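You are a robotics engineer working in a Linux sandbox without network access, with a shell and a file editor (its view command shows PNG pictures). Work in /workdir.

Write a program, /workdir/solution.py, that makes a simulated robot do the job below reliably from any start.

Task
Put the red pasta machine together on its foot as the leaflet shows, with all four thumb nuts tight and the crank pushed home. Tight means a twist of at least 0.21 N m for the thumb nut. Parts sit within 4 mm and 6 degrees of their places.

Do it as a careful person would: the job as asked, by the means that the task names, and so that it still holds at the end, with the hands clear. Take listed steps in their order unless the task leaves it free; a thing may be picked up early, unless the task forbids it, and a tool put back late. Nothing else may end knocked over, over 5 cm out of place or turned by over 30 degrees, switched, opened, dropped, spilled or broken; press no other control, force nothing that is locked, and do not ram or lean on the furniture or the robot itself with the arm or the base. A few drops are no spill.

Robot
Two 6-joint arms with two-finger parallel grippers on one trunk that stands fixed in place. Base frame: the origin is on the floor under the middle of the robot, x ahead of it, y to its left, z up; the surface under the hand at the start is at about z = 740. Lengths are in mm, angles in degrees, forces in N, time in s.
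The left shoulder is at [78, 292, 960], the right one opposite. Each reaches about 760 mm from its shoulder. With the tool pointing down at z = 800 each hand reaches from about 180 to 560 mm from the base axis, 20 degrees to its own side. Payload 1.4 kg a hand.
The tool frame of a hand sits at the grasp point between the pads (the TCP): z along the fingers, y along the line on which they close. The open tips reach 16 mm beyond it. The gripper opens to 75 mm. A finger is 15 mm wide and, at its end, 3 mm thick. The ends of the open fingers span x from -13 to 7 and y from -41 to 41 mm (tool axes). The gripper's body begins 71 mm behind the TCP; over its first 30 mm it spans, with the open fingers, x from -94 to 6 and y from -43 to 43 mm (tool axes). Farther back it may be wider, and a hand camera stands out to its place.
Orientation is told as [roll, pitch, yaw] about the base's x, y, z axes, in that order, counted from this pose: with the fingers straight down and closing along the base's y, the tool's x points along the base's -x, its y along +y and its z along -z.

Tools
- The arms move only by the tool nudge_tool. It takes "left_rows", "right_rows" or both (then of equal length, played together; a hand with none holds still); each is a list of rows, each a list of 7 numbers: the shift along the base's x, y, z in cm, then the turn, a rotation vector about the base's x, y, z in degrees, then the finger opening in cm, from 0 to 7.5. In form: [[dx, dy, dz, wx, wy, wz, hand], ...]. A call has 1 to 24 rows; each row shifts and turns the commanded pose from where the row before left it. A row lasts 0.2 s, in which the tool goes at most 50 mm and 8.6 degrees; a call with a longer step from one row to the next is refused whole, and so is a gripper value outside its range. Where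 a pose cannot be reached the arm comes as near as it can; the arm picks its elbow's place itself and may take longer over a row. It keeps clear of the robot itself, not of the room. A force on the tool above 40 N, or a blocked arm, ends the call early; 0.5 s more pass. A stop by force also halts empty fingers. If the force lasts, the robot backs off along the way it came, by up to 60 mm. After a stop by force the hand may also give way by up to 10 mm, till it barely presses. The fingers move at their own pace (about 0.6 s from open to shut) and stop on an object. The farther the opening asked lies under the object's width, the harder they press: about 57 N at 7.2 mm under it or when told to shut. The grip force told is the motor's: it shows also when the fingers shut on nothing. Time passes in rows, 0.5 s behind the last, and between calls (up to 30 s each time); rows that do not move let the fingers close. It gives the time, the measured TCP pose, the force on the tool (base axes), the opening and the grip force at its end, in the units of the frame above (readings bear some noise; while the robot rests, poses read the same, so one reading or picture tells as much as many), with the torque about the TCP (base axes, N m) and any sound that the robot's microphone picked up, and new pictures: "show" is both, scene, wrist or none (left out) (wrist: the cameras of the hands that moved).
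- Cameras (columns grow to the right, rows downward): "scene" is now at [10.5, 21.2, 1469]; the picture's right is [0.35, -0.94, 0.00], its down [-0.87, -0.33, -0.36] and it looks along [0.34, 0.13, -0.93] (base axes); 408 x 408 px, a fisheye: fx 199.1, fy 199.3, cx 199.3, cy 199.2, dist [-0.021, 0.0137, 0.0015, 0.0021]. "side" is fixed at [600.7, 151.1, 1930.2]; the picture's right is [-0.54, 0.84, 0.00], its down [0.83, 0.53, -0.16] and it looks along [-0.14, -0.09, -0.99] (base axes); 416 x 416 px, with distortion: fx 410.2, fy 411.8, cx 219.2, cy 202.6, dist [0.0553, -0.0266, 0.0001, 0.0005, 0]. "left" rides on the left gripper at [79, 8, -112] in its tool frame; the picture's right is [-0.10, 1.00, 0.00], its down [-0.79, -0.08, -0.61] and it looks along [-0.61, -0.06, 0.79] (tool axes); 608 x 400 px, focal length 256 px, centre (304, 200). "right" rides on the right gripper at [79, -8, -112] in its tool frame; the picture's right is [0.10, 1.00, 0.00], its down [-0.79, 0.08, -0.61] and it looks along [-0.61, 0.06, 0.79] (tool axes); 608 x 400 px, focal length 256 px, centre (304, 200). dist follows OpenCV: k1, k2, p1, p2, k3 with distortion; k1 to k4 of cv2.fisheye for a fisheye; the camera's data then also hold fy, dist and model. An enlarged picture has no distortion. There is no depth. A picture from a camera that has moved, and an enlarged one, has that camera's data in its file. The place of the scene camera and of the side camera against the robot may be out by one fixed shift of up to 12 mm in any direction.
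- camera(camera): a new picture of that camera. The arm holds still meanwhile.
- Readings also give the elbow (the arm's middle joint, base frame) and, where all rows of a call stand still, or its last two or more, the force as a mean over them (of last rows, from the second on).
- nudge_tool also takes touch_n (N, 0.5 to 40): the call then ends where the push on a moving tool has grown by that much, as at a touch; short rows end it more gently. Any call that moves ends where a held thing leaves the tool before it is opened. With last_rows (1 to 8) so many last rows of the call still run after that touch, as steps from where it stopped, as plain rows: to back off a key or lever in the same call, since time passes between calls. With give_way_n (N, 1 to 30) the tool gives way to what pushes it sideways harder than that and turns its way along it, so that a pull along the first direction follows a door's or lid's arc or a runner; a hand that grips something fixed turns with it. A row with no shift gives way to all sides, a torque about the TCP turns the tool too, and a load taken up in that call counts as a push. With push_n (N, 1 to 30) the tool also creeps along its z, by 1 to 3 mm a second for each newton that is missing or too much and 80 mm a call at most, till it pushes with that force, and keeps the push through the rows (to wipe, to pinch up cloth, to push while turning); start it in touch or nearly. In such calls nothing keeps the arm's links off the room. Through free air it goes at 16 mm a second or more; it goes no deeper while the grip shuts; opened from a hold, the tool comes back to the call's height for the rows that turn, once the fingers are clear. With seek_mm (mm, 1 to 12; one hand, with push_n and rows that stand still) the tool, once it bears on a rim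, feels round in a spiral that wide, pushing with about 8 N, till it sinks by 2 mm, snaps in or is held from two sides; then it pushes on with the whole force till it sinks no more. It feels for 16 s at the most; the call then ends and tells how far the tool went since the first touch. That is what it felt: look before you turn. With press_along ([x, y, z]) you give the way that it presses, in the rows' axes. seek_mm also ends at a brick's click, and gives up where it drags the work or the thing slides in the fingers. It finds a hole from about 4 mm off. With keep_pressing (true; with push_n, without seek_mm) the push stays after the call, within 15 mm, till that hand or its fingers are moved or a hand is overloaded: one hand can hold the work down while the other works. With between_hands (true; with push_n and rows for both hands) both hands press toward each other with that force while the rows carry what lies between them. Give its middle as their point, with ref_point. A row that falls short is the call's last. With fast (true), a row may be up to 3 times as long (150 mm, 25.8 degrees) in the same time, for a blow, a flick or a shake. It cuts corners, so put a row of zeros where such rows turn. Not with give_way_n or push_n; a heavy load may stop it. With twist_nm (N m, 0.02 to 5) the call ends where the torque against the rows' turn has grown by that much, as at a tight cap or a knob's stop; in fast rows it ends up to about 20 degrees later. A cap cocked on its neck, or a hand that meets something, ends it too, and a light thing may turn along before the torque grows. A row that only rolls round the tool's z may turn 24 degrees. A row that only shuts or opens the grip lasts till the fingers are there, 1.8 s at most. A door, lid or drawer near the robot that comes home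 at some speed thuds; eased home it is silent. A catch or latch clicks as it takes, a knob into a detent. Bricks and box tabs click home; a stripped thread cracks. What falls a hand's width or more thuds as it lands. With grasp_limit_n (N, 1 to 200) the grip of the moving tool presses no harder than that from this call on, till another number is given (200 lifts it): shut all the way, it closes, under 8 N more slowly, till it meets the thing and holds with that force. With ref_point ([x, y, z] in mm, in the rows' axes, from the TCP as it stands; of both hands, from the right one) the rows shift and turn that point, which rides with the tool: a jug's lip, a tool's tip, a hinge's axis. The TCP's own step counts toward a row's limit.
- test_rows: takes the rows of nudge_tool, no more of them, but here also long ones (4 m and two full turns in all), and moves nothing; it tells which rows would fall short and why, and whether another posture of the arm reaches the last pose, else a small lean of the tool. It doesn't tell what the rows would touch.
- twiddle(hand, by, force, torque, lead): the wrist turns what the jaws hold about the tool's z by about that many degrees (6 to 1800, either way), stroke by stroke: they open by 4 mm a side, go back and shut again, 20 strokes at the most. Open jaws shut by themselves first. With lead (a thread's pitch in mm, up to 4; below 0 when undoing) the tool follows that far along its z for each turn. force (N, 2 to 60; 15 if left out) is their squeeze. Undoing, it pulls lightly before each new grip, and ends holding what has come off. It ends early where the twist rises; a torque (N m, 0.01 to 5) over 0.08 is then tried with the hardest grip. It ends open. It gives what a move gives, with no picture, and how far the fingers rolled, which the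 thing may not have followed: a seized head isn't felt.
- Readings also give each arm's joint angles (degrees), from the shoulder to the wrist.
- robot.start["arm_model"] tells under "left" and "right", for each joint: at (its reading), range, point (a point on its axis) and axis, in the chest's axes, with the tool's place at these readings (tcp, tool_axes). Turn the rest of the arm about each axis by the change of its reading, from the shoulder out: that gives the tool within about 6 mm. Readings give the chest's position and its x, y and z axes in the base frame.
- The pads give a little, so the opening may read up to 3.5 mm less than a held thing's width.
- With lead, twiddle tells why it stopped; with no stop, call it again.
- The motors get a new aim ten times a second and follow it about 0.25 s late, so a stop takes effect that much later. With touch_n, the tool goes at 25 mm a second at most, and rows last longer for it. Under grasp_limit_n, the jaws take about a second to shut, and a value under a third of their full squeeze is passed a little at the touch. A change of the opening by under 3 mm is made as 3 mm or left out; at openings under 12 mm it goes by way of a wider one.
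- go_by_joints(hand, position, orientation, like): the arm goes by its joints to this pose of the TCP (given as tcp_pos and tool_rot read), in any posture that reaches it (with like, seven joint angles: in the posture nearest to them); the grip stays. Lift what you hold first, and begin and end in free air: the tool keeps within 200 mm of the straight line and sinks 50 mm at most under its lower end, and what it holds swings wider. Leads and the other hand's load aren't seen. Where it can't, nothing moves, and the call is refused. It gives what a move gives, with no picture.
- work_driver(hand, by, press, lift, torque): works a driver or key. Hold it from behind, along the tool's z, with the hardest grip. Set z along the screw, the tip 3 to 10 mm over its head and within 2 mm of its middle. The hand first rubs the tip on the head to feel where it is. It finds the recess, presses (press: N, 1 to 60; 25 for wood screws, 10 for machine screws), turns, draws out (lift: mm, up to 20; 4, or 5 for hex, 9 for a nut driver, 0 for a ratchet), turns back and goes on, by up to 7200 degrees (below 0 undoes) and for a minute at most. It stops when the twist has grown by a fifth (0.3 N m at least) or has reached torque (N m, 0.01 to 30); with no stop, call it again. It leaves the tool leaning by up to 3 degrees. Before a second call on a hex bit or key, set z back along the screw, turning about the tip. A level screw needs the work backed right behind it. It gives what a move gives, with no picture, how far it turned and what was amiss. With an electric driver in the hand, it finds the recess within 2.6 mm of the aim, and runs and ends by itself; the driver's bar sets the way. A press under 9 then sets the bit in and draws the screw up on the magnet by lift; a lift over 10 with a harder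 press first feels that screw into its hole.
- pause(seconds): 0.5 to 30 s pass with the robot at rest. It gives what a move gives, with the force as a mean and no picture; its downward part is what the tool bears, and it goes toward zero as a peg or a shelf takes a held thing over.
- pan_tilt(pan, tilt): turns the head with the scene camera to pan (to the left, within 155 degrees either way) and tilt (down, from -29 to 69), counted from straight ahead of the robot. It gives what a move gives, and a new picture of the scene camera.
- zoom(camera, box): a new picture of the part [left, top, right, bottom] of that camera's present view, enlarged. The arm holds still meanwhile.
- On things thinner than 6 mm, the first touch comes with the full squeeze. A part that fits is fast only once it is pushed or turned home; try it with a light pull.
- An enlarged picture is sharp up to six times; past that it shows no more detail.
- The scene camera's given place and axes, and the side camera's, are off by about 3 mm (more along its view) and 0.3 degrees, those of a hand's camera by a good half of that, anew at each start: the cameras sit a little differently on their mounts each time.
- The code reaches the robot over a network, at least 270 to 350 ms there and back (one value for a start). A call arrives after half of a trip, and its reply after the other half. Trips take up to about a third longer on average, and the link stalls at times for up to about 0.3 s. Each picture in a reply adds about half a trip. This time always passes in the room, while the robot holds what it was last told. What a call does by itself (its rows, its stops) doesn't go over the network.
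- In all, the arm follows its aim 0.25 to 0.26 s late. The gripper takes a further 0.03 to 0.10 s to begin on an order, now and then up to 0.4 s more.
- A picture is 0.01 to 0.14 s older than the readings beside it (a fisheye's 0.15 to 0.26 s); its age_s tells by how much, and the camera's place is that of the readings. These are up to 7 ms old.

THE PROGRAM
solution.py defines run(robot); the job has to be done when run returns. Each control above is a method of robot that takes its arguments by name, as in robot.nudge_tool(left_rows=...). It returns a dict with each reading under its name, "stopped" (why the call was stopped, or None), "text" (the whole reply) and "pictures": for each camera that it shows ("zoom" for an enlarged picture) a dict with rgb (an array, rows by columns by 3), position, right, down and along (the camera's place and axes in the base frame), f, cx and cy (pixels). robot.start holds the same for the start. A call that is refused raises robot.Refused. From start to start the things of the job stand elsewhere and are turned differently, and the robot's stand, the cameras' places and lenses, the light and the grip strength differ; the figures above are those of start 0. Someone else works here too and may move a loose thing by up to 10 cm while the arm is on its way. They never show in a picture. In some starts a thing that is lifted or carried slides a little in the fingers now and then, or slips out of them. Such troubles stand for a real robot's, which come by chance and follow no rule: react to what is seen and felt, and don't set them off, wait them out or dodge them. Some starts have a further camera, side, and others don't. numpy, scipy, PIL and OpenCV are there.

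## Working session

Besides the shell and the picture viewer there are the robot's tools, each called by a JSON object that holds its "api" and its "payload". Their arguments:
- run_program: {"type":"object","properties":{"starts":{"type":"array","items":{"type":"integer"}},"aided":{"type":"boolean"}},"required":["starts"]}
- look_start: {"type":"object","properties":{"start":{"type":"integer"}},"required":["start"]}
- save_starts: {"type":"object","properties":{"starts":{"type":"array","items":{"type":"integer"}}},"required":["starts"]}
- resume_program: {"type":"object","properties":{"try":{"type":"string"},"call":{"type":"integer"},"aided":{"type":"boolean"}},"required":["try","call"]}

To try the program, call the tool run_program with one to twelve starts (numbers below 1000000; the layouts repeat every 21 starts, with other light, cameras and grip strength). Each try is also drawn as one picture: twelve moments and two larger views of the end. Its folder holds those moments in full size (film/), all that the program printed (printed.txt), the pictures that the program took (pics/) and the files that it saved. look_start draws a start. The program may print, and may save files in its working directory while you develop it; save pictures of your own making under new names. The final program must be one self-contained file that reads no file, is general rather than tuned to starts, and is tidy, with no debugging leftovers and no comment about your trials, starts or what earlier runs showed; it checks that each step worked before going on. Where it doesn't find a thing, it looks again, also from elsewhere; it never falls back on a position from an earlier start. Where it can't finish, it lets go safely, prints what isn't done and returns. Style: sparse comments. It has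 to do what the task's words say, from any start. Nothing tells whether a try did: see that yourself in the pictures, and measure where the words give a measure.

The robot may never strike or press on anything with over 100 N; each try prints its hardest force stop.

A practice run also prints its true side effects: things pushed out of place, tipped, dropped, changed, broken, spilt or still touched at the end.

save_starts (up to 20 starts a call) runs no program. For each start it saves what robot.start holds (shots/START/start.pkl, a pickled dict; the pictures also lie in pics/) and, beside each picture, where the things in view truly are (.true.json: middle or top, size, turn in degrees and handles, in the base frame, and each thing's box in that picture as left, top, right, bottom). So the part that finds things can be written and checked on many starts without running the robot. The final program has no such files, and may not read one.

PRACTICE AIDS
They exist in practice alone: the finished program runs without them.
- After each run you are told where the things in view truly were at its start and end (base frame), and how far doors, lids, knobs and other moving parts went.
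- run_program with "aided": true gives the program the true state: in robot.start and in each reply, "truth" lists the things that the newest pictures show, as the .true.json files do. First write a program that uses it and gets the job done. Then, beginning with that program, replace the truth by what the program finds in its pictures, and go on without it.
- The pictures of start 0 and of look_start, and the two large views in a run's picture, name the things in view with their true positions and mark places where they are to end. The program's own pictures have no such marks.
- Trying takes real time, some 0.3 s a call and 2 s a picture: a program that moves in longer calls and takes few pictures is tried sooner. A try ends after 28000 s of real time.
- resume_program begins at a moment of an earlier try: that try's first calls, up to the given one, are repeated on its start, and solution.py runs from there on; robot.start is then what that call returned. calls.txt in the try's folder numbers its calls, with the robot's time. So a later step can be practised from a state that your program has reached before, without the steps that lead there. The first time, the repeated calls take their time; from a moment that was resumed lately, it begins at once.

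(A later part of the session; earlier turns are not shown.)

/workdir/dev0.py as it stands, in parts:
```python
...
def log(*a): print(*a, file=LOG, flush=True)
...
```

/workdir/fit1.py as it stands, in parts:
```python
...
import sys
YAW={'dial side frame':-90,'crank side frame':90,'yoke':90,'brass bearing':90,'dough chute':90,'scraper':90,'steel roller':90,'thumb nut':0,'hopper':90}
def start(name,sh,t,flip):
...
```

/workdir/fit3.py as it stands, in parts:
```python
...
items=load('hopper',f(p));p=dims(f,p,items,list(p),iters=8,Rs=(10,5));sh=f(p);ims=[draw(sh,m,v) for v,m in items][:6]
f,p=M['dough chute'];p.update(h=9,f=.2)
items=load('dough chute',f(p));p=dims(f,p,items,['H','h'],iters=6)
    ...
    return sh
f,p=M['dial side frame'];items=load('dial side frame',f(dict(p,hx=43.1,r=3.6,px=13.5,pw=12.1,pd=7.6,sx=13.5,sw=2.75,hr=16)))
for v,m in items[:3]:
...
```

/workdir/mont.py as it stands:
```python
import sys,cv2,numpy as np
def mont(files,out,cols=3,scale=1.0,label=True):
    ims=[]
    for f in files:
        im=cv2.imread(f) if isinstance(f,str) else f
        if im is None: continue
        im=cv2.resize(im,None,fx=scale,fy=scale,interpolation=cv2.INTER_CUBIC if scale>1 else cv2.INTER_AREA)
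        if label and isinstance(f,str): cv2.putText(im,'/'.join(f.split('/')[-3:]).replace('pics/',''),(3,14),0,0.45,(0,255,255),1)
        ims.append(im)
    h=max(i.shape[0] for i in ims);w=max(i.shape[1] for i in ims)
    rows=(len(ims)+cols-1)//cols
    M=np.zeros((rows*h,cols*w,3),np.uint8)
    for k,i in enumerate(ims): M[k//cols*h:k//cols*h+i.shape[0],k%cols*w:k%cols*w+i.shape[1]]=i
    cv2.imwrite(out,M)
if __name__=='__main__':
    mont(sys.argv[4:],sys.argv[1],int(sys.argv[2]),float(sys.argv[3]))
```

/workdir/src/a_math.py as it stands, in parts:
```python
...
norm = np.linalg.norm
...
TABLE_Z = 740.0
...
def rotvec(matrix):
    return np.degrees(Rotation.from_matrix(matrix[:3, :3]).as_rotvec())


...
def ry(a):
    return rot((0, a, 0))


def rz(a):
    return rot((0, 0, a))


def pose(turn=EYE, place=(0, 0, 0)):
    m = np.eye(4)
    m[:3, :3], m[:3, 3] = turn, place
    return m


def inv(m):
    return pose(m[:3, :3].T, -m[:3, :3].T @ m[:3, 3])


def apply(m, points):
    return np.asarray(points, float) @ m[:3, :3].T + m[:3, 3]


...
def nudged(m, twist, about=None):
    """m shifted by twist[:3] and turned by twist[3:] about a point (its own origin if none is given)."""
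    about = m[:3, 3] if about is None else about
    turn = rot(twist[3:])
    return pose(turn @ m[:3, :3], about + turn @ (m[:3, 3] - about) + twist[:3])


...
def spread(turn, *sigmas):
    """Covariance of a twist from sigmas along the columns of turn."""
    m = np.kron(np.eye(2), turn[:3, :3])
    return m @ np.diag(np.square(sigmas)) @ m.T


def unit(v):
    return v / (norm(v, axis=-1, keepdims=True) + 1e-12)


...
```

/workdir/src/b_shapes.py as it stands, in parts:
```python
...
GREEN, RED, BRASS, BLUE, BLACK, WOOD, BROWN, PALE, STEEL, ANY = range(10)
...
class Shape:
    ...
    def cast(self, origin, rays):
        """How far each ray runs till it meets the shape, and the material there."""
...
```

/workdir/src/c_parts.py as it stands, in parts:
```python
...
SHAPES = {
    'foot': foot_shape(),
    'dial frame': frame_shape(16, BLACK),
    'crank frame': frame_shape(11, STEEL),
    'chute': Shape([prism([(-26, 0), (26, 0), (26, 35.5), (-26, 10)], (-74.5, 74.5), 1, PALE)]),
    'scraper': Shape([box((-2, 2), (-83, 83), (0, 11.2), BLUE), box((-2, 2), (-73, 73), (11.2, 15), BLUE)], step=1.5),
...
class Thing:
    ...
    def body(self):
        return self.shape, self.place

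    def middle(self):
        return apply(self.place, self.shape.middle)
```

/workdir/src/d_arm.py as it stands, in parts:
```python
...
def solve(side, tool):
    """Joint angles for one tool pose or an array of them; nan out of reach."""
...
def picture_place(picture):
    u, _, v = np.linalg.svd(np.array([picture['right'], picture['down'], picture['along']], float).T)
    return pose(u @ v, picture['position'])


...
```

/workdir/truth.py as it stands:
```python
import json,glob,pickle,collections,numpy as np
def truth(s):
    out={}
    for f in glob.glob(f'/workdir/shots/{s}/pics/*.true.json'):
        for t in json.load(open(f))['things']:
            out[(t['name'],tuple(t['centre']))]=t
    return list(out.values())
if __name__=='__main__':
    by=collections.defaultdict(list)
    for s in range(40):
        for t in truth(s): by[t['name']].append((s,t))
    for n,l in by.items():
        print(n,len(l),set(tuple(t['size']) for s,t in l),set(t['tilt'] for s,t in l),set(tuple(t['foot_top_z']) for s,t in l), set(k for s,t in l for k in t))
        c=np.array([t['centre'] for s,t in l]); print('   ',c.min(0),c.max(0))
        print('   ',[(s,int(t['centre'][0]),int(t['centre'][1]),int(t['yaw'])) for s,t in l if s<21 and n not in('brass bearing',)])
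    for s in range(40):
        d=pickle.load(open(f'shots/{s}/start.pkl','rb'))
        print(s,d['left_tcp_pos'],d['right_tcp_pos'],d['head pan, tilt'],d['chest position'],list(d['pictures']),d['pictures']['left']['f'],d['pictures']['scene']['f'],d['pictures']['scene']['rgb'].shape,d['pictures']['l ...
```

View /workdir/v/a.png

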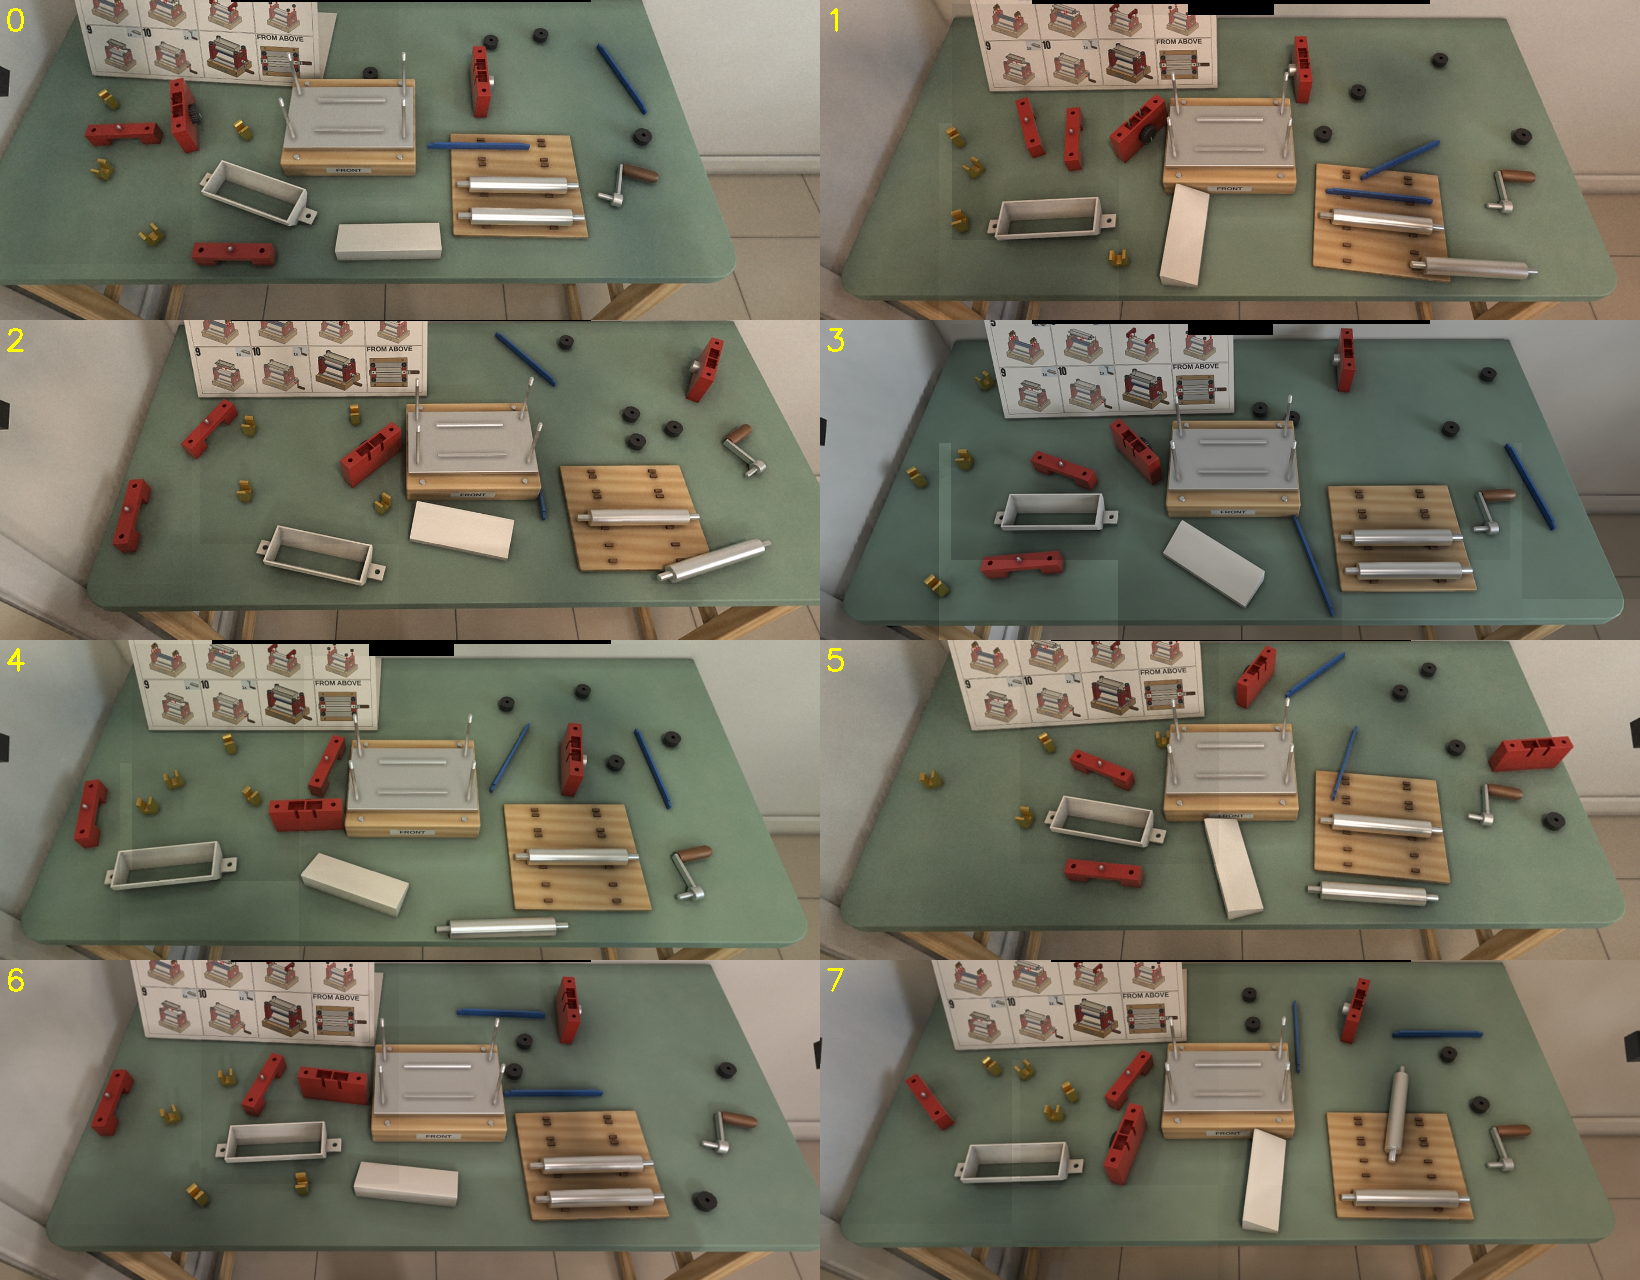

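View /workdir/v/b.png

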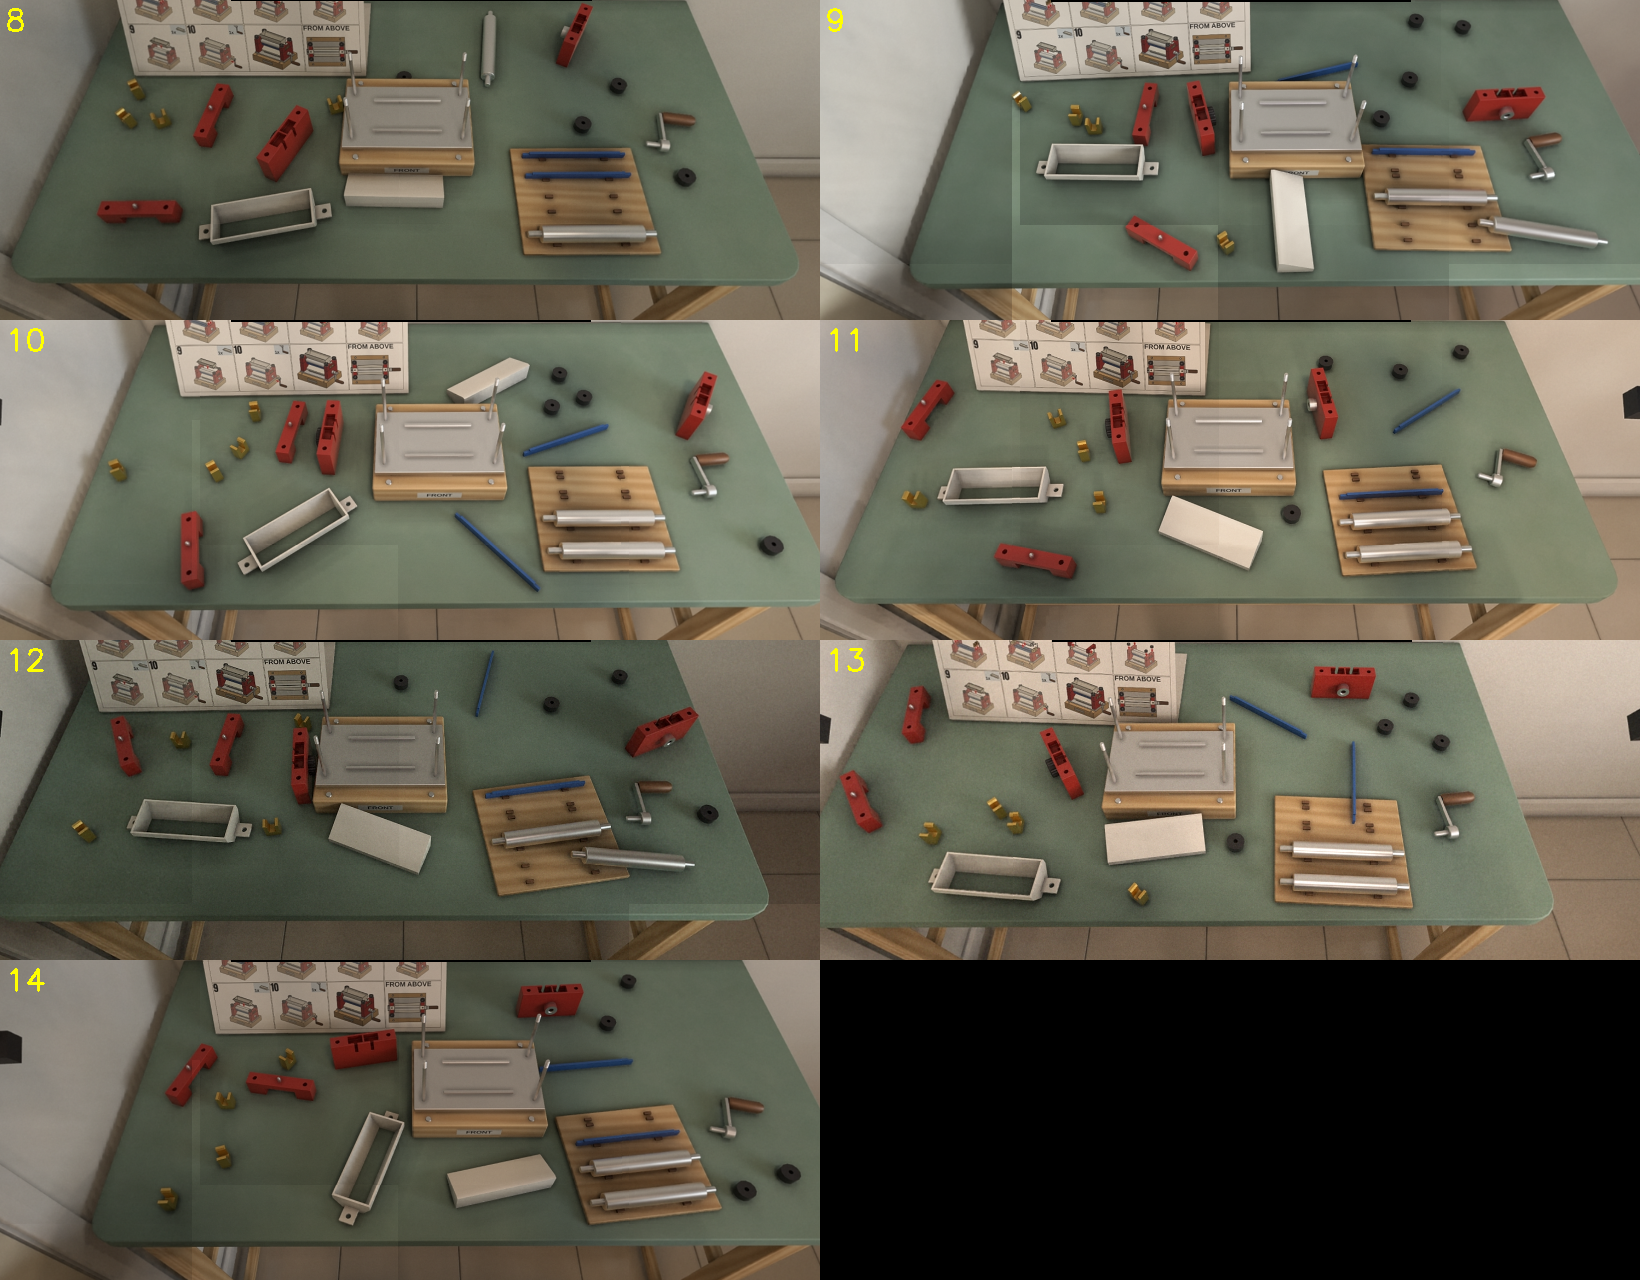

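View /workdir/v/c.png

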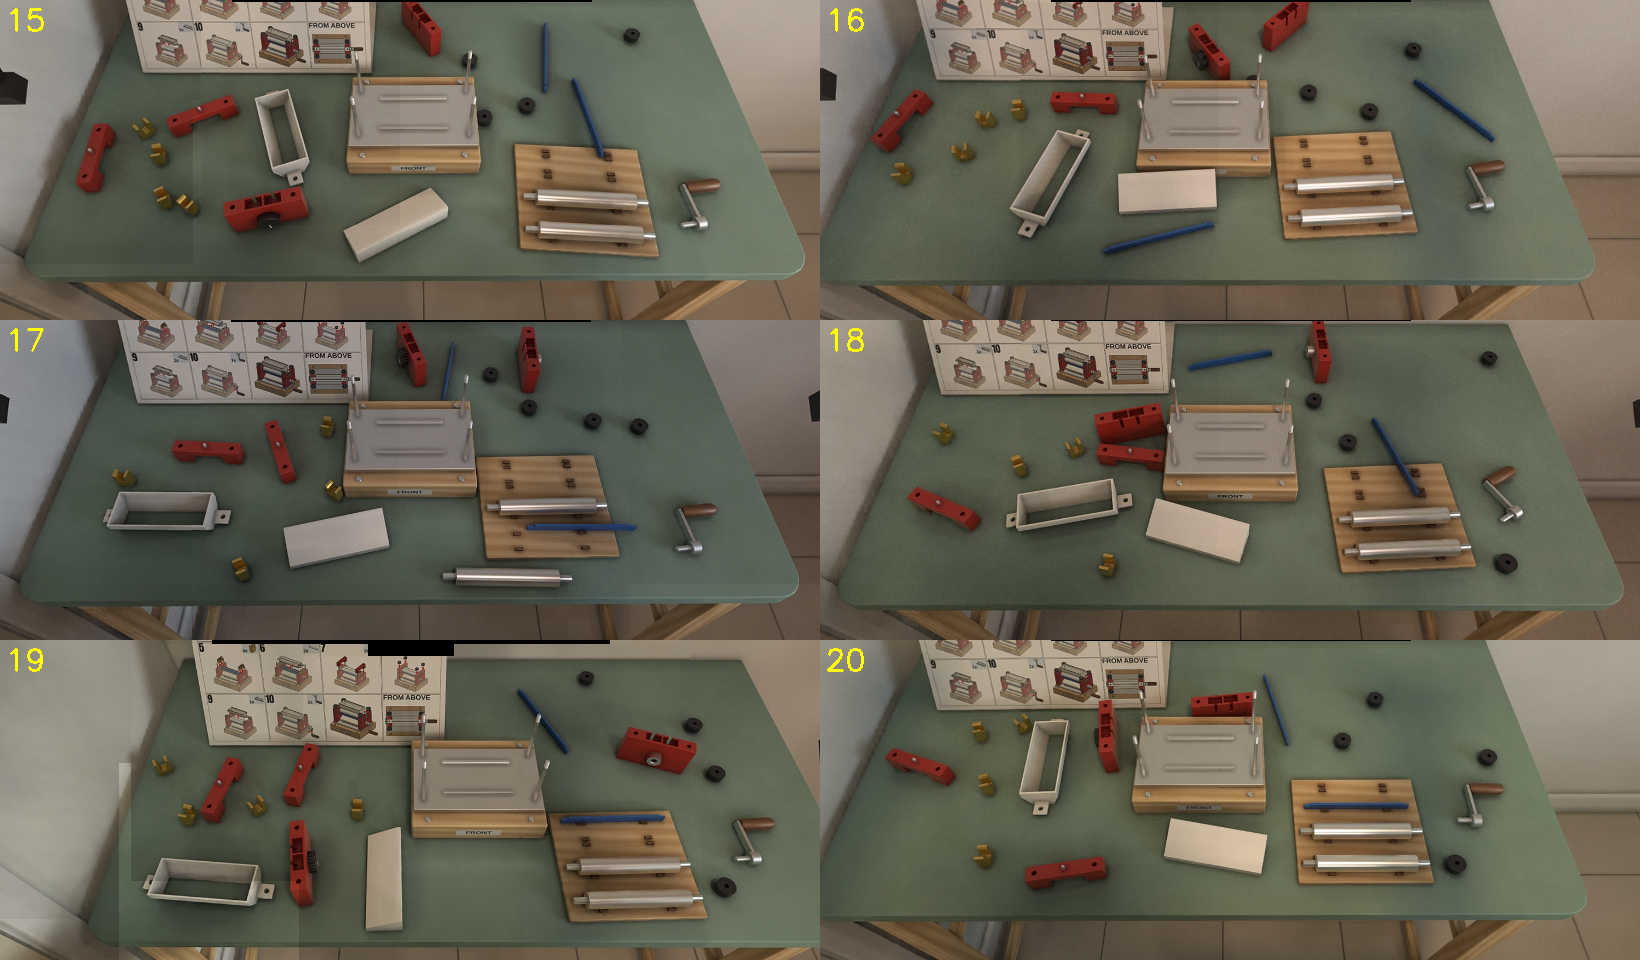

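```bash
cd /workdir; export OMP_NUM_THREADS=1 OPENBLAS_NUM_THREADS=1; cat > src/e_view.py <<'E'


# ---------------------------------------------------------------- pictures

# Per material: log(R/G), log(B/G) and log brightness against the table's, each with its spread.
COLOURS = {GREEN: (0, 0.07, 0, 0.08, -0.1, 0.35), RED: (1.05, 0.25, 0.05, 0.18, -0.7, 0.5),
           BRASS: (0.4, 0.1, -0.75, 0.25, -0.4, 0.45), BLUE: (-0.45, 0.25, 0.65, 0.22, -0.6, 0.45),
           BLACK: (0.17, 0.12, 0.12, 0.12, -1.2, 0.3), WOOD: (0.4, 0.06, -0.28, 0.09, 0.1, 0.3),
           BROWN: (0.6, 0.12, -0.22, 0.14, -0.5, 0.35), PALE: (0.19, 0.06, 0.06, 0.07, 0.2, 0.42)}


def to_pixels(picture, points):
    """Where points of the base frame lie in a picture as the robot gives it."""
    local = apply(inv(picture_place(picture)), points)
    off = norm(local[..., :2], axis=-1, keepdims=True) + 1e-9
    tangent = off / local[..., 2:]
    if picture.get('model') == 'fisheye':
        theta = np.arctan2(off, local[..., 2:])
        tangent = theta * np.polyval(np.r_[picture['dist'][::-1], 1], theta ** 2)
    return (picture['cx'], picture['cy']) + picture['f'] * tangent * local[..., :2] / off


def depth_along(bodies, origin, rays):
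    """How far each ray runs till it meets one of the bodies."""
    depth = np.full(len(rays), np.inf)
    for shape, place in bodies:
        to = apply(place, shape.middle) - origin
        near = np.flatnonzero(to @ to - (rays @ to).clip(0) ** 2 < shape.radius ** 2)
        if len(near):
            depth[near] = np.minimum(depth[near], shape.cast(apply(inv(place), origin), rays[near] @ place[:3, :3])[0])
    return depth


class Fit:
    def __init__(self, motion, centre, information, quality, count):
        self.motion, self.centre, self.information, self.quality, self.count = motion, centre, information, quality, count
        self.twist = np.r_[apply(motion, centre) - centre, rotvec(motion)]


class View:
    """A picture without distortion and the place it was taken from."""

    def __init__(self, picture, place):
        self.place, self.f, self.rgb = place, picture['f'], picture['rgb']
        self.centre, self.size = np.array([picture['cx'], picture['cy']]) - 0.5, np.array(self.rgb.shape[1::-1])
        self.tone = cv2.GaussianBlur(np.sqrt(self.rgb.astype(np.float32) / 255), (0, 0), 0.7)

    @property
    def eye(self):
        return self.place[:3, 3]

    def pixels(self, points):
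        local = (points - self.eye) @ self.place[:3, :3]
        return self.f * local[..., :2] / local[..., 2:].clip(5) + self.centre

    def rays(self, pixels):
        return unit(np.insert((np.asarray(pixels) - self.centre) / self.f, 2, 1, -1)) @ self.place[:3, :3].T

    def ground(self, pixels, z=TABLE_Z):
        rays = self.rays(pixels)
        return self.eye + rays * (z - self.eye[2]) / np.minimum(rays[..., 2:], -0.02)

    def inside(self, pixels, margin=3):
        return ((pixels > margin) & (pixels < self.size - 1 - margin)).all(-1)

    def scale(self, point):
        return self.f / max((point - self.eye) @ self.place[:3, 2], 20)

    def edges(self, bodies, screens=()):
        """The points on the bodies' edges that can be seen: place, pixel, normal in the picture and length in pixels."""
        found = []
        for shape, place in bodies:
            to = apply(inv(place), self.eye) - shape.at
            a, b = np.sum(to * shape.n1, 1) > 0, np.sum(to * shape.n2, 1) > 0
            i = np.where(shape.crease, a | b, a != b)
            found.append(np.c_[apply(place, shape.at[i]), (shape.tangent * shape.length[:, None])[i] @ place[:3, :3].T])
        points, spans = np.hsplit(np.vstack(found), 2)
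        pixels = self.pixels(points)
        along = self.pixels(points + spans) - pixels
        i = np.flatnonzero(self.inside(pixels) & (norm(along, axis=1) > 0.1))
        to = points[i] - self.eye
        i = i[depth_along([*bodies, *screens], self.eye, unit(to)) > norm(to, axis=1) - 0.6]
        return points[i], pixels[i], unit(along[i])[:, ::-1] * (1, -1), norm(along[i], axis=1)

    def steps_near(self, pixels, normals, reach):
        """The three strongest steps in colour across each edge point: how far off, and how sure."""
        across, tangents = np.arange(-reach - 1, reach + 2)[:, None], normals[:, None, ::-1] * (-1, 1)
        colour = 0
        for k in (-1.5, 0, 1.5):
            at = (pixels[:, None] + normals[:, None] * across + k * tangents).astype(np.float32)
            colour = colour + cv2.remap(self.tone, at, None, cv2.INTER_LINEAR, borderMode=cv2.BORDER_REPLICATE) / 3
        g = norm(colour[:, 2:] - colour[:, :-2], axis=2)
        tops = np.where((g[:, 1:-1] > g[:, 2:]) & (g[:, 1:-1] >= g[:, :-2]), g[:, 1:-1], 0)
        j = np.argsort(-tops, 1)[:, :3]
        a, b, c, top = (np.take_along_axis(m, j + k, 1) for m, k in ((g, 0), (g, 1), (g, 2), (tops, 0)))
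        return j + 1 - reach + np.clip(0.5 * (a - c) / (a - 2 * b + c - 1e-9), -0.5, 0.5), top ** 2 / (top ** 2 + 0.03 ** 2)

    def fit(self, bodies, covariance, screens=(), start=np.eye(4), reaches=(12, 7, 4, 4)):
        """The rigid motion that lays the bodies' edges on the picture's; covariance holds about the first one's middle."""
        centre = apply(bodies[0][1], bodies[0][0].middle)
        prior, motion = np.linalg.inv(covariance), start
        for reach in reaches:
            points, pixels, normals, lengths = self.edges([(s, motion @ p) for s, p in bodies], screens)
            if len(points) < 6:
                return Fit(motion, centre, np.zeros((6, 6)), 0.0, 0)
            off, sure = self.steps_near(pixels, normals, reach)
            local, pivot = apply(inv(self.place), points), apply(motion, centre)
            slope = np.c_[normals, -np.sum(normals * local[:, :2], 1) / local[:, 2]] * self.f / local[:, 2:]
            slope = slope @ self.place[:3, :3].T
            slope = np.c_[slope, np.radians(np.cross(points - pivot, slope))]
            so_far, step = np.r_[pivot - centre, rotvec(motion)], np.zeros(6)
            share = np.minimum(lengths / 8, 1)
            for sigma in np.geomspace(reach / 2, max(0.8, reach / 6), 6):
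                weights = sure * np.exp(-0.5 * ((off - (slope @ step)[:, None]) / sigma) ** 2)
                weights /= weights.sum(1, keepdims=True) + 0.1
                information = slope.T @ (slope * (weights.sum(1) * share)[:, None]) / sigma ** 2
                pull = slope.T @ (np.sum(weights * off, 1) * share) / sigma ** 2
                step = np.linalg.solve(information + prior, pull - prior @ so_far)
            motion = nudged(motion, step, pivot)
        return Fit(motion, centre, information, np.average(weights.sum(1), weights=lengths), lengths.sum())

    def colours(self):
        """Per pixel: log(R/G), log(B/G) and log brightness, against the table's."""
        logs = np.log(cv2.GaussianBlur(self.rgb.astype(np.float32), (0, 0), 1.0) + 4)
        features = np.dstack([logs[..., 0] - logs[..., 1], logs[..., 2] - logs[..., 1], logs[..., 1]])
        few = features[::5, ::5].reshape(-1, 3)
        green = few[(few[:, 0] < 0.02) & (2 * few[:, 0] + few[:, 1] < -0.15) & (few[:, 1] < 0.1) & (few[:, 2] > 3.6)]
        return features - (np.median(green, 0) if len(green) > 200 else np.float32((-0.12, -0.13, 4.6)))
E
cat > lib.py <<'E'
import glob,pickle,sys,time,os
exec(''.join(open(f).read() for f in sorted(glob.glob('/workdir/src/*.py'))))
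np.set_printoptions(precision=2,suppress=True,linewidth=200)
from truth import truth
from mont import mont
def load(p):
    d=pickle.load(open(p+'.pkl','rb'));d['rgb']=cv2.imread(p+'.png')[:,:,::-1].copy();return d
NAMES={'dial side frame':'dial frame','crank side frame':'crank frame','dough chute':'chute','steel roller':'roller','brass bearing':'bearing','thumb nut':'nut'}
def true_things(s):
    out=[]
    for t in truth(s):
        k=NAMES.get(t['name'],t['name']);R=rz(t['yaw']+(270 if k=='crank frame' else 90))
        if k=='crank':R=R@ry(-90)
        m=SHAPES[k].middle.copy()
        if 'frame' in k:m[1]=6
        th=Thing(k,pose(R,np.array(t['centre'])-R@m));th.tilt=t['tilt'];out.append(th)
    return out
def draw(v,bodies,screens=(),k=1,im=None,col=(255,255,0)):
    if im is None: im=cv2.resize(v.rgb[:,:,::-1],None,fx=k,fy=k,interpolation=cv2.INTER_CUBIC)
    for p in v.edges(bodies,screens)[1]: cv2.circle(im,tuple(((p+.5)*k*8-4).astype(int)),5,col,-1,cv2.LINE_AA,3)
    return im
E
cat > t.py <<'E'
from lib import *
def stitch(whole,tiles,f=1000):
    corners=np.array([(np.array(c)-(t['cx'],t['cy']))/t['f'] for t in tiles for c in((0,0),t['rgb'].shape[1::-1])])
    low,high=corners.min(0),corners.max(0);size=tuple(((high-low)*f).astype(int))
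    total=np.zeros((*size[::-1],4),np.float32)
    for t in tiles:
        v=View(t,picture_place(whole));grid=np.mgrid[8:v.size[0]:12,8:v.size[1]:12].reshape(2,-1).T
        at=to_pixels(whole,v.eye+v.rays(grid)*500).astype(int).clip(0,np.array(whole['rgb'].shape[1::-1])-1)
        gain=np.median((whole['rgb'][at[:,1],at[:,0]]+1.)/(t['rgb'][grid[:,1],grid[:,0]]+1.),0)
        ramp=[np.minimum(np.arange(n),np.arange(n)[::-1]).clip(0,20)**2+0. for n in v.size]
        w=np.outer(ramp[1],ramp[0])[...,None];k=f/v.f
        total+=cv2.warpAffine(np.float32(np.dstack([t['rgb']*gain*w,w])),np.c_[np.eye(2)*k,-v.centre*k-low*f-.5],size)
    return {'rgb':(total[...,:3]/(total[...,3:]+1e-6)).clip(0,255).astype(np.uint8),'f':f,'cx':-low[0]*f,'cy':-low[1]*f}
import collections
S=collections.defaultdict(list)
for s in range(21):
    w=load(f'sv/{s}/scene');p=stitch(w,[load(f[:-4]) for f in sorted(glob.glob(f'sv/{s}/tile*.pkl'))]);v=View(p,picture_place(w))
    pickle.dump((p,v.place),open(f'sv/{s}.pk','wb'))
    T=true_things(s);B=[t.body() for t in T if t.tilt<1]
    F=v.fit(B,np.diag([10,10,10,.3,.3,.3])**2,reaches=(20,14,8,5,4,4));v.place=inv(F.motion)@v.place
    C=v.colours();print(s,F.twist,round(F.quality,2),np.log(p['rgb'][300,700]+4.)[1]-C[300,700,2])
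    for t in T:
        u=v.pixels(apply(t.place,t.shape.corners));lo,hi=u.min(0).astype(int)-6,u.max(0).astype(int)+6;lo=lo.clip(0)
        g=np.mgrid[lo[1]:hi[1],lo[0]:hi[0]];r=v.rays(np.c_[g[1].ravel(),g[0].ravel()]);_,m=t.shape.cast(apply(inv(t.place),v.eye),r@t.place[:3,:3]);m=m.reshape(g[0].shape)
        for k in np.unique(m):
            e=cv2.erode((m==k).astype(np.uint8),np.ones((4,4),np.uint8))>0;S[(t.kind if k!=ANY else 'bg',int(k))].append(C[lo[1]:hi[1],lo[0]:hi[0]][e])
    if s==3:cv2.imwrite('v/a.png',draw(v,[t.body() for t in T])[:,250:-250])
for k,l in S.items():
    a=np.vstack(l);print(k,*[np.percentile(a[:,i],[5,25,50,75,95]) for i in range(3)])
E
python t.py
```

```text
0 [ 4.18 -2.49  6.99 -0.08  0.12  0.1 ] 0.8 4.505331496207976
1 [ 6.81  2.3  -2.84  0.19 -0.18 -0.1 ] 0.76 4.458776436309623
2 [-2.12  2.15 -0.36  0.01 -0.03  0.52] 0.78 4.527844949848813
3 [-0.74 -3.89 -1.91 -0.1   0.21  0.11] 0.79 4.435811587740277
4 [-2.68 -1.84  3.8  -0.2  -0.4  -0.34] 0.76 4.538639030914116
5 [-2.99  0.63  2.37 -0.27  0.03  0.24] 0.77 4.478996188794232
6 [-5.87  6.36  3.76  0.07  0.36  0.02] 0.78 4.444777291695153
7 [ 4.36  3.6  -5.36 -0.05  0.24  0.29] 0.76 4.457633475272917
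8 [ 3.62  7.13  8.89  0.26  0.2  -0.14] 0.76 4.304231928788772
9 [ 0.01 -2.32  3.75 -0.09  0.03  0.36] 0.76 4.623324910563814
10 [-2.07  4.38 -0.86 -0.04  0.16  0.25] 0.76 4.603137898327091
11 [4.75 3.06 5.87 0.44 0.2  0.08] 0.79 4.568571061340883
12 [ 7.84 -2.21  7.71 -0.04 -0.27  0.09] 0.77 4.307640895053535
13 [ 3.49 -1.76 -2.92 -0.03  0.23  0.19] 0.78 4.592113217507292
14 [ 1.1  -7.66  6.04 -0.18 -0.08  0.03] 0.76 4.249108708164478
15 [ 8.51 -2.89  3.93 -0.21 -0.6   0.09] 0.76 4.410883035876009
16 [ 3.11 -8.36  3.22 -0.33  0.15 -0.05] 0.77 4.469564869321231
17 [ 4.75  3.25  1.25 -0.01 -0.1   0.32] 0.78 4.365809483548407
18 [-4.09  1.34 -0.4  -0.1   0.45  0.07] 0.77 4.436874057148418
19 [-4.86 -6.5   6.25  0.12  0.27 -0.05] 0.78 4.447714769520355
20 [ 9.17  0.29  4.95 -0.1  -0.18  0.03] 0.8 4.416014017818903
('dial frame', 1) [0.67 1.04 1.12 1.24 1.51] [-0.16 -0.09 -0.05 -0.    0.03] [-1.84 -1.22 -0.96 -0.72 -0.6 ]
('dial frame', 4) [0.08 0.14 0.2  0.28 0.48] [-0.03  0.04  0.08  0.1   0.13] [-1.65 -1.31 -1.12 -0.94 -0.65]
('bg', 9) [-0.02  0.    0.02  0.05  0.35] [-0.2  -0.03 -0.01  0.01  0.05] [-0.56 -0.26 -0.11 -0.    0.16]
('crank frame', 1) [0.47 1.02 1.13 1.25 1.55] [-0.15 -0.07 -0.03  0.    0.04] [-1.96 -1.16 -0.95 -0.73 -0.53]
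('crank frame', 8) [0.06 0.12 0.19 0.35 0.75] [0.01 0.06 0.08 0.1  0.14] [-0.84 -0.38 -0.11  0.16  0.6 ]
('chute', 7) [0.13 0.15 0.16 0.17 0.19] [0.03 0.06 0.07 0.08 0.1 ] [0.15 0.49 0.56 0.61 0.66]
('scraper', 3) [-0.45 -0.36 -0.26 -0.18  0.05] [0.38 0.52 0.57 0.61 0.65] [-1.05 -0.82 -0.6  -0.41 -0.22]
('roller', 8) [0.09 0.13 0.15 0.17 0.27] [-0.09  0.06  0.09  0.12  0.16] [-0.09  0.14  0.36  0.46  0.78]
('yoke', 1) [0.74 1.01 1.09 1.14 1.22] [-0.09 -0.04 -0.    0.02  0.05] [-1.26 -1.01 -0.83 -0.75 -0.67]
('yoke', 8) [0.19 0.25 0.36 0.52 0.73] [0.08 0.11 0.12 0.14 0.16] [-0.7  -0.42 -0.13  0.14  0.4 ]
('bearing', 2) [0.17 0.2  0.27 0.36 0.53] [-1.13 -0.7  -0.62 -0.52 -0.4 ] [-0.59 -0.44 -0.35 -0.2   0.17]
('hopper', 7) [0.1  0.13 0.15 0.17 0.18] [0.   0.03 0.06 0.08 0.11] [-0.21  0.05  0.22  0.35  0.48]
('crank', 6) [0.31 0.38 0.41 0.44 0.46] [-0.19 -0.16 -0.13 -0.09 -0.  ] [-0.65 -0.48 -0.34 -0.16  0.05]
('crank', 8) [0.   0.04 0.09 0.12 0.15] [-0.01  0.03  0.08  0.11  0.16] [-0.27 -0.13  0.17  0.37  0.71]
('nut', 4) [0.02 0.1  0.15 0.17 0.28] [-0.1   0.05  0.09  0.11  0.13] [-1.47 -1.08 -0.86 -0.79  0.1 ]
```

View /workdir/v/a.png

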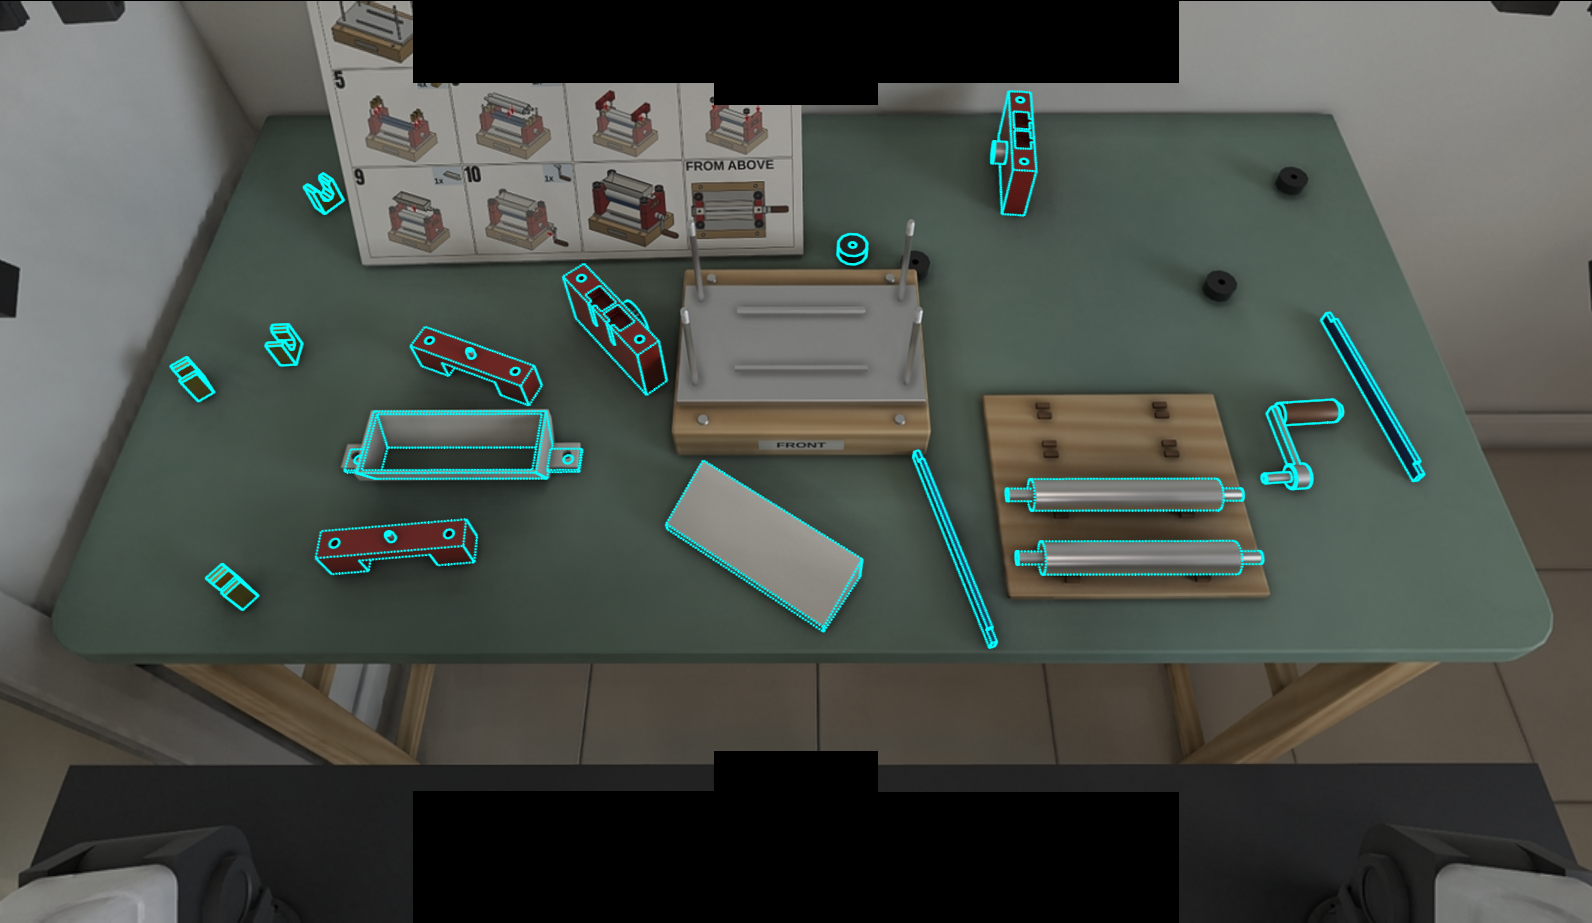

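```bash
cd /workdir; export OMP_NUM_THREADS=1 OPENBLAS_NUM_THREADS=1; cat > t.py <<'E'
from lib import *
def cal(s):
    p,P=pickle.load(open(f'sv/{s}.pk','rb'));v=View(p,P);B=[t.body() for t in true_things(s) if t.tilt<1]
    F=v.fit(B,np.diag([10,10,10,.3,.3,.3])**2,reaches=(20,14,8,5,4,4));v.place=inv(F.motion)@v.place;return v
v=cal(3);o=np.array([250,0])
print(v.ground(np.array([(985,395),(1213,394),(1270,595),(1008,596)])+o,748))
print(v.ground(np.array([(1044,405),(1045,414),(1161,404),(1162,413),(1049,443),(1050,453),(1170,443),(1171,452)])+o,754))
print(v.ground(np.array([(362,265),(803,255),(265,116),(1333,115),(60,600),(300,655),(1400,652),(1550,600)])+o))
L=v.ground(np.array([(362,265),(803,255)])+o);a=unit(L[0]-L[1])
# side edges: planes through the eye
for b,u in((L[0],(307,2)),(L[1],(800,85))):
    r=v.rays(np.array(u)+o);t=((b-v.eye)@a)/(r@a);P=v.eye+t*r;d=P-b;print(P,np.degrees(np.arctan2(norm(d[:2]),d[2])))
w=load('sv/3/scene');d=unit(d)
for h in (280,300,320,340): print(h,to_pixels(w,L+d*h))
ims=[cv2.resize(w['rgb'][100:200,95:215,::-1],None,fx=5,fy=5,interpolation=cv2.INTER_CUBIC)]
for s in (0,13,8):
    v=cal(s);u=v.pixels(np.array([650,190 if s<8 else 110,760.]) if s!=8 else np.array([400,-270,750.])).astype(int);k=3 if s!=8 else 2;a,b=max(u[1]-250//k,0),u[0]-300//k;ims.append(cv2.resize(v.rgb[a:a+500//k,b:b+600//k,::-1],None,fx=k,fy=k,interpolation=cv2.INTER_CUBIC))
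mont(ims,'v/a.png',2)
E
python t.py; ls start0/pics runs/00[4-6]*/ | head -60
```

```text
[[ 484.24 -159.55  748.  ]
 [ 484.78 -356.63  748.  ]
 [ 305.44 -356.56  748.  ]
 [ 305.06 -157.2   748.  ]]
[[ 470.46 -207.32  754.  ]
 [ 461.59 -206.88  754.  ]
 [ 471.21 -307.04  754.  ]
 [ 462.34 -306.    754.  ]
 [ 433.75 -206.15  754.  ]
 [ 424.39 -205.59  754.  ]
 [ 433.52 -306.51  754.  ]
 [ 425.09 -305.5   754.  ]]
[[ 636.6   419.53  740.  ]
 [ 647.85   -3.3   740.  ]
 [ 843.36  575.47  740.  ]
 [ 841.26 -574.76  740.  ]
 [ 306.32  569.6   740.  ]
 [ 263.82  373.07  740.  ]
 [ 264.49 -445.05  740.  ]
 [ 304.04 -573.81  740.  ]]
[757.72 422.75 948.23] 30.192725049887855
[750.91  -0.56 861.4 ] 40.34063113920451
280 [[114.28 131.4 ]
 [199.1  125.57]]
300 [[114.21 127.51]
 [199.03 121.49]]
320 [[114.16 123.65]
 [198.95 117.42]]
340 [[114.13 119.81]
 [198.88 113.39]]
runs/004_start0/:
calls.txt
film
film.png
pics
printed.txt
solution.py

runs/004_start1/:
calls.txt
film
film.png
pics
printed.txt
solution.py

runs/004_start2/:
calls.txt
film
film.png
pics
printed.txt
solution.py

runs/004_start3/:
calls.txt
film
film.png
pics
printed.txt
solution.py

runs/004_start4/:
calls.txt
film
film.png
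pics
printed.txt
solution.py

runs/004_start5/:
calls.txt
film
film.png
pics
printed.txt
solution.py

runs/005_start19/:
brass_bearing0.pkl
brass_bearing0.png
brass_bearing0_full.pkl
brass_bearing0_full.png
brass_bearing1.pkl
brass_bearing1.png
brass_bearing1_full.pkl
brass_bearing1_full.png
brass_bearing2.pkl
brass_bearing2.png
brass_bearing2_full.pkl
```

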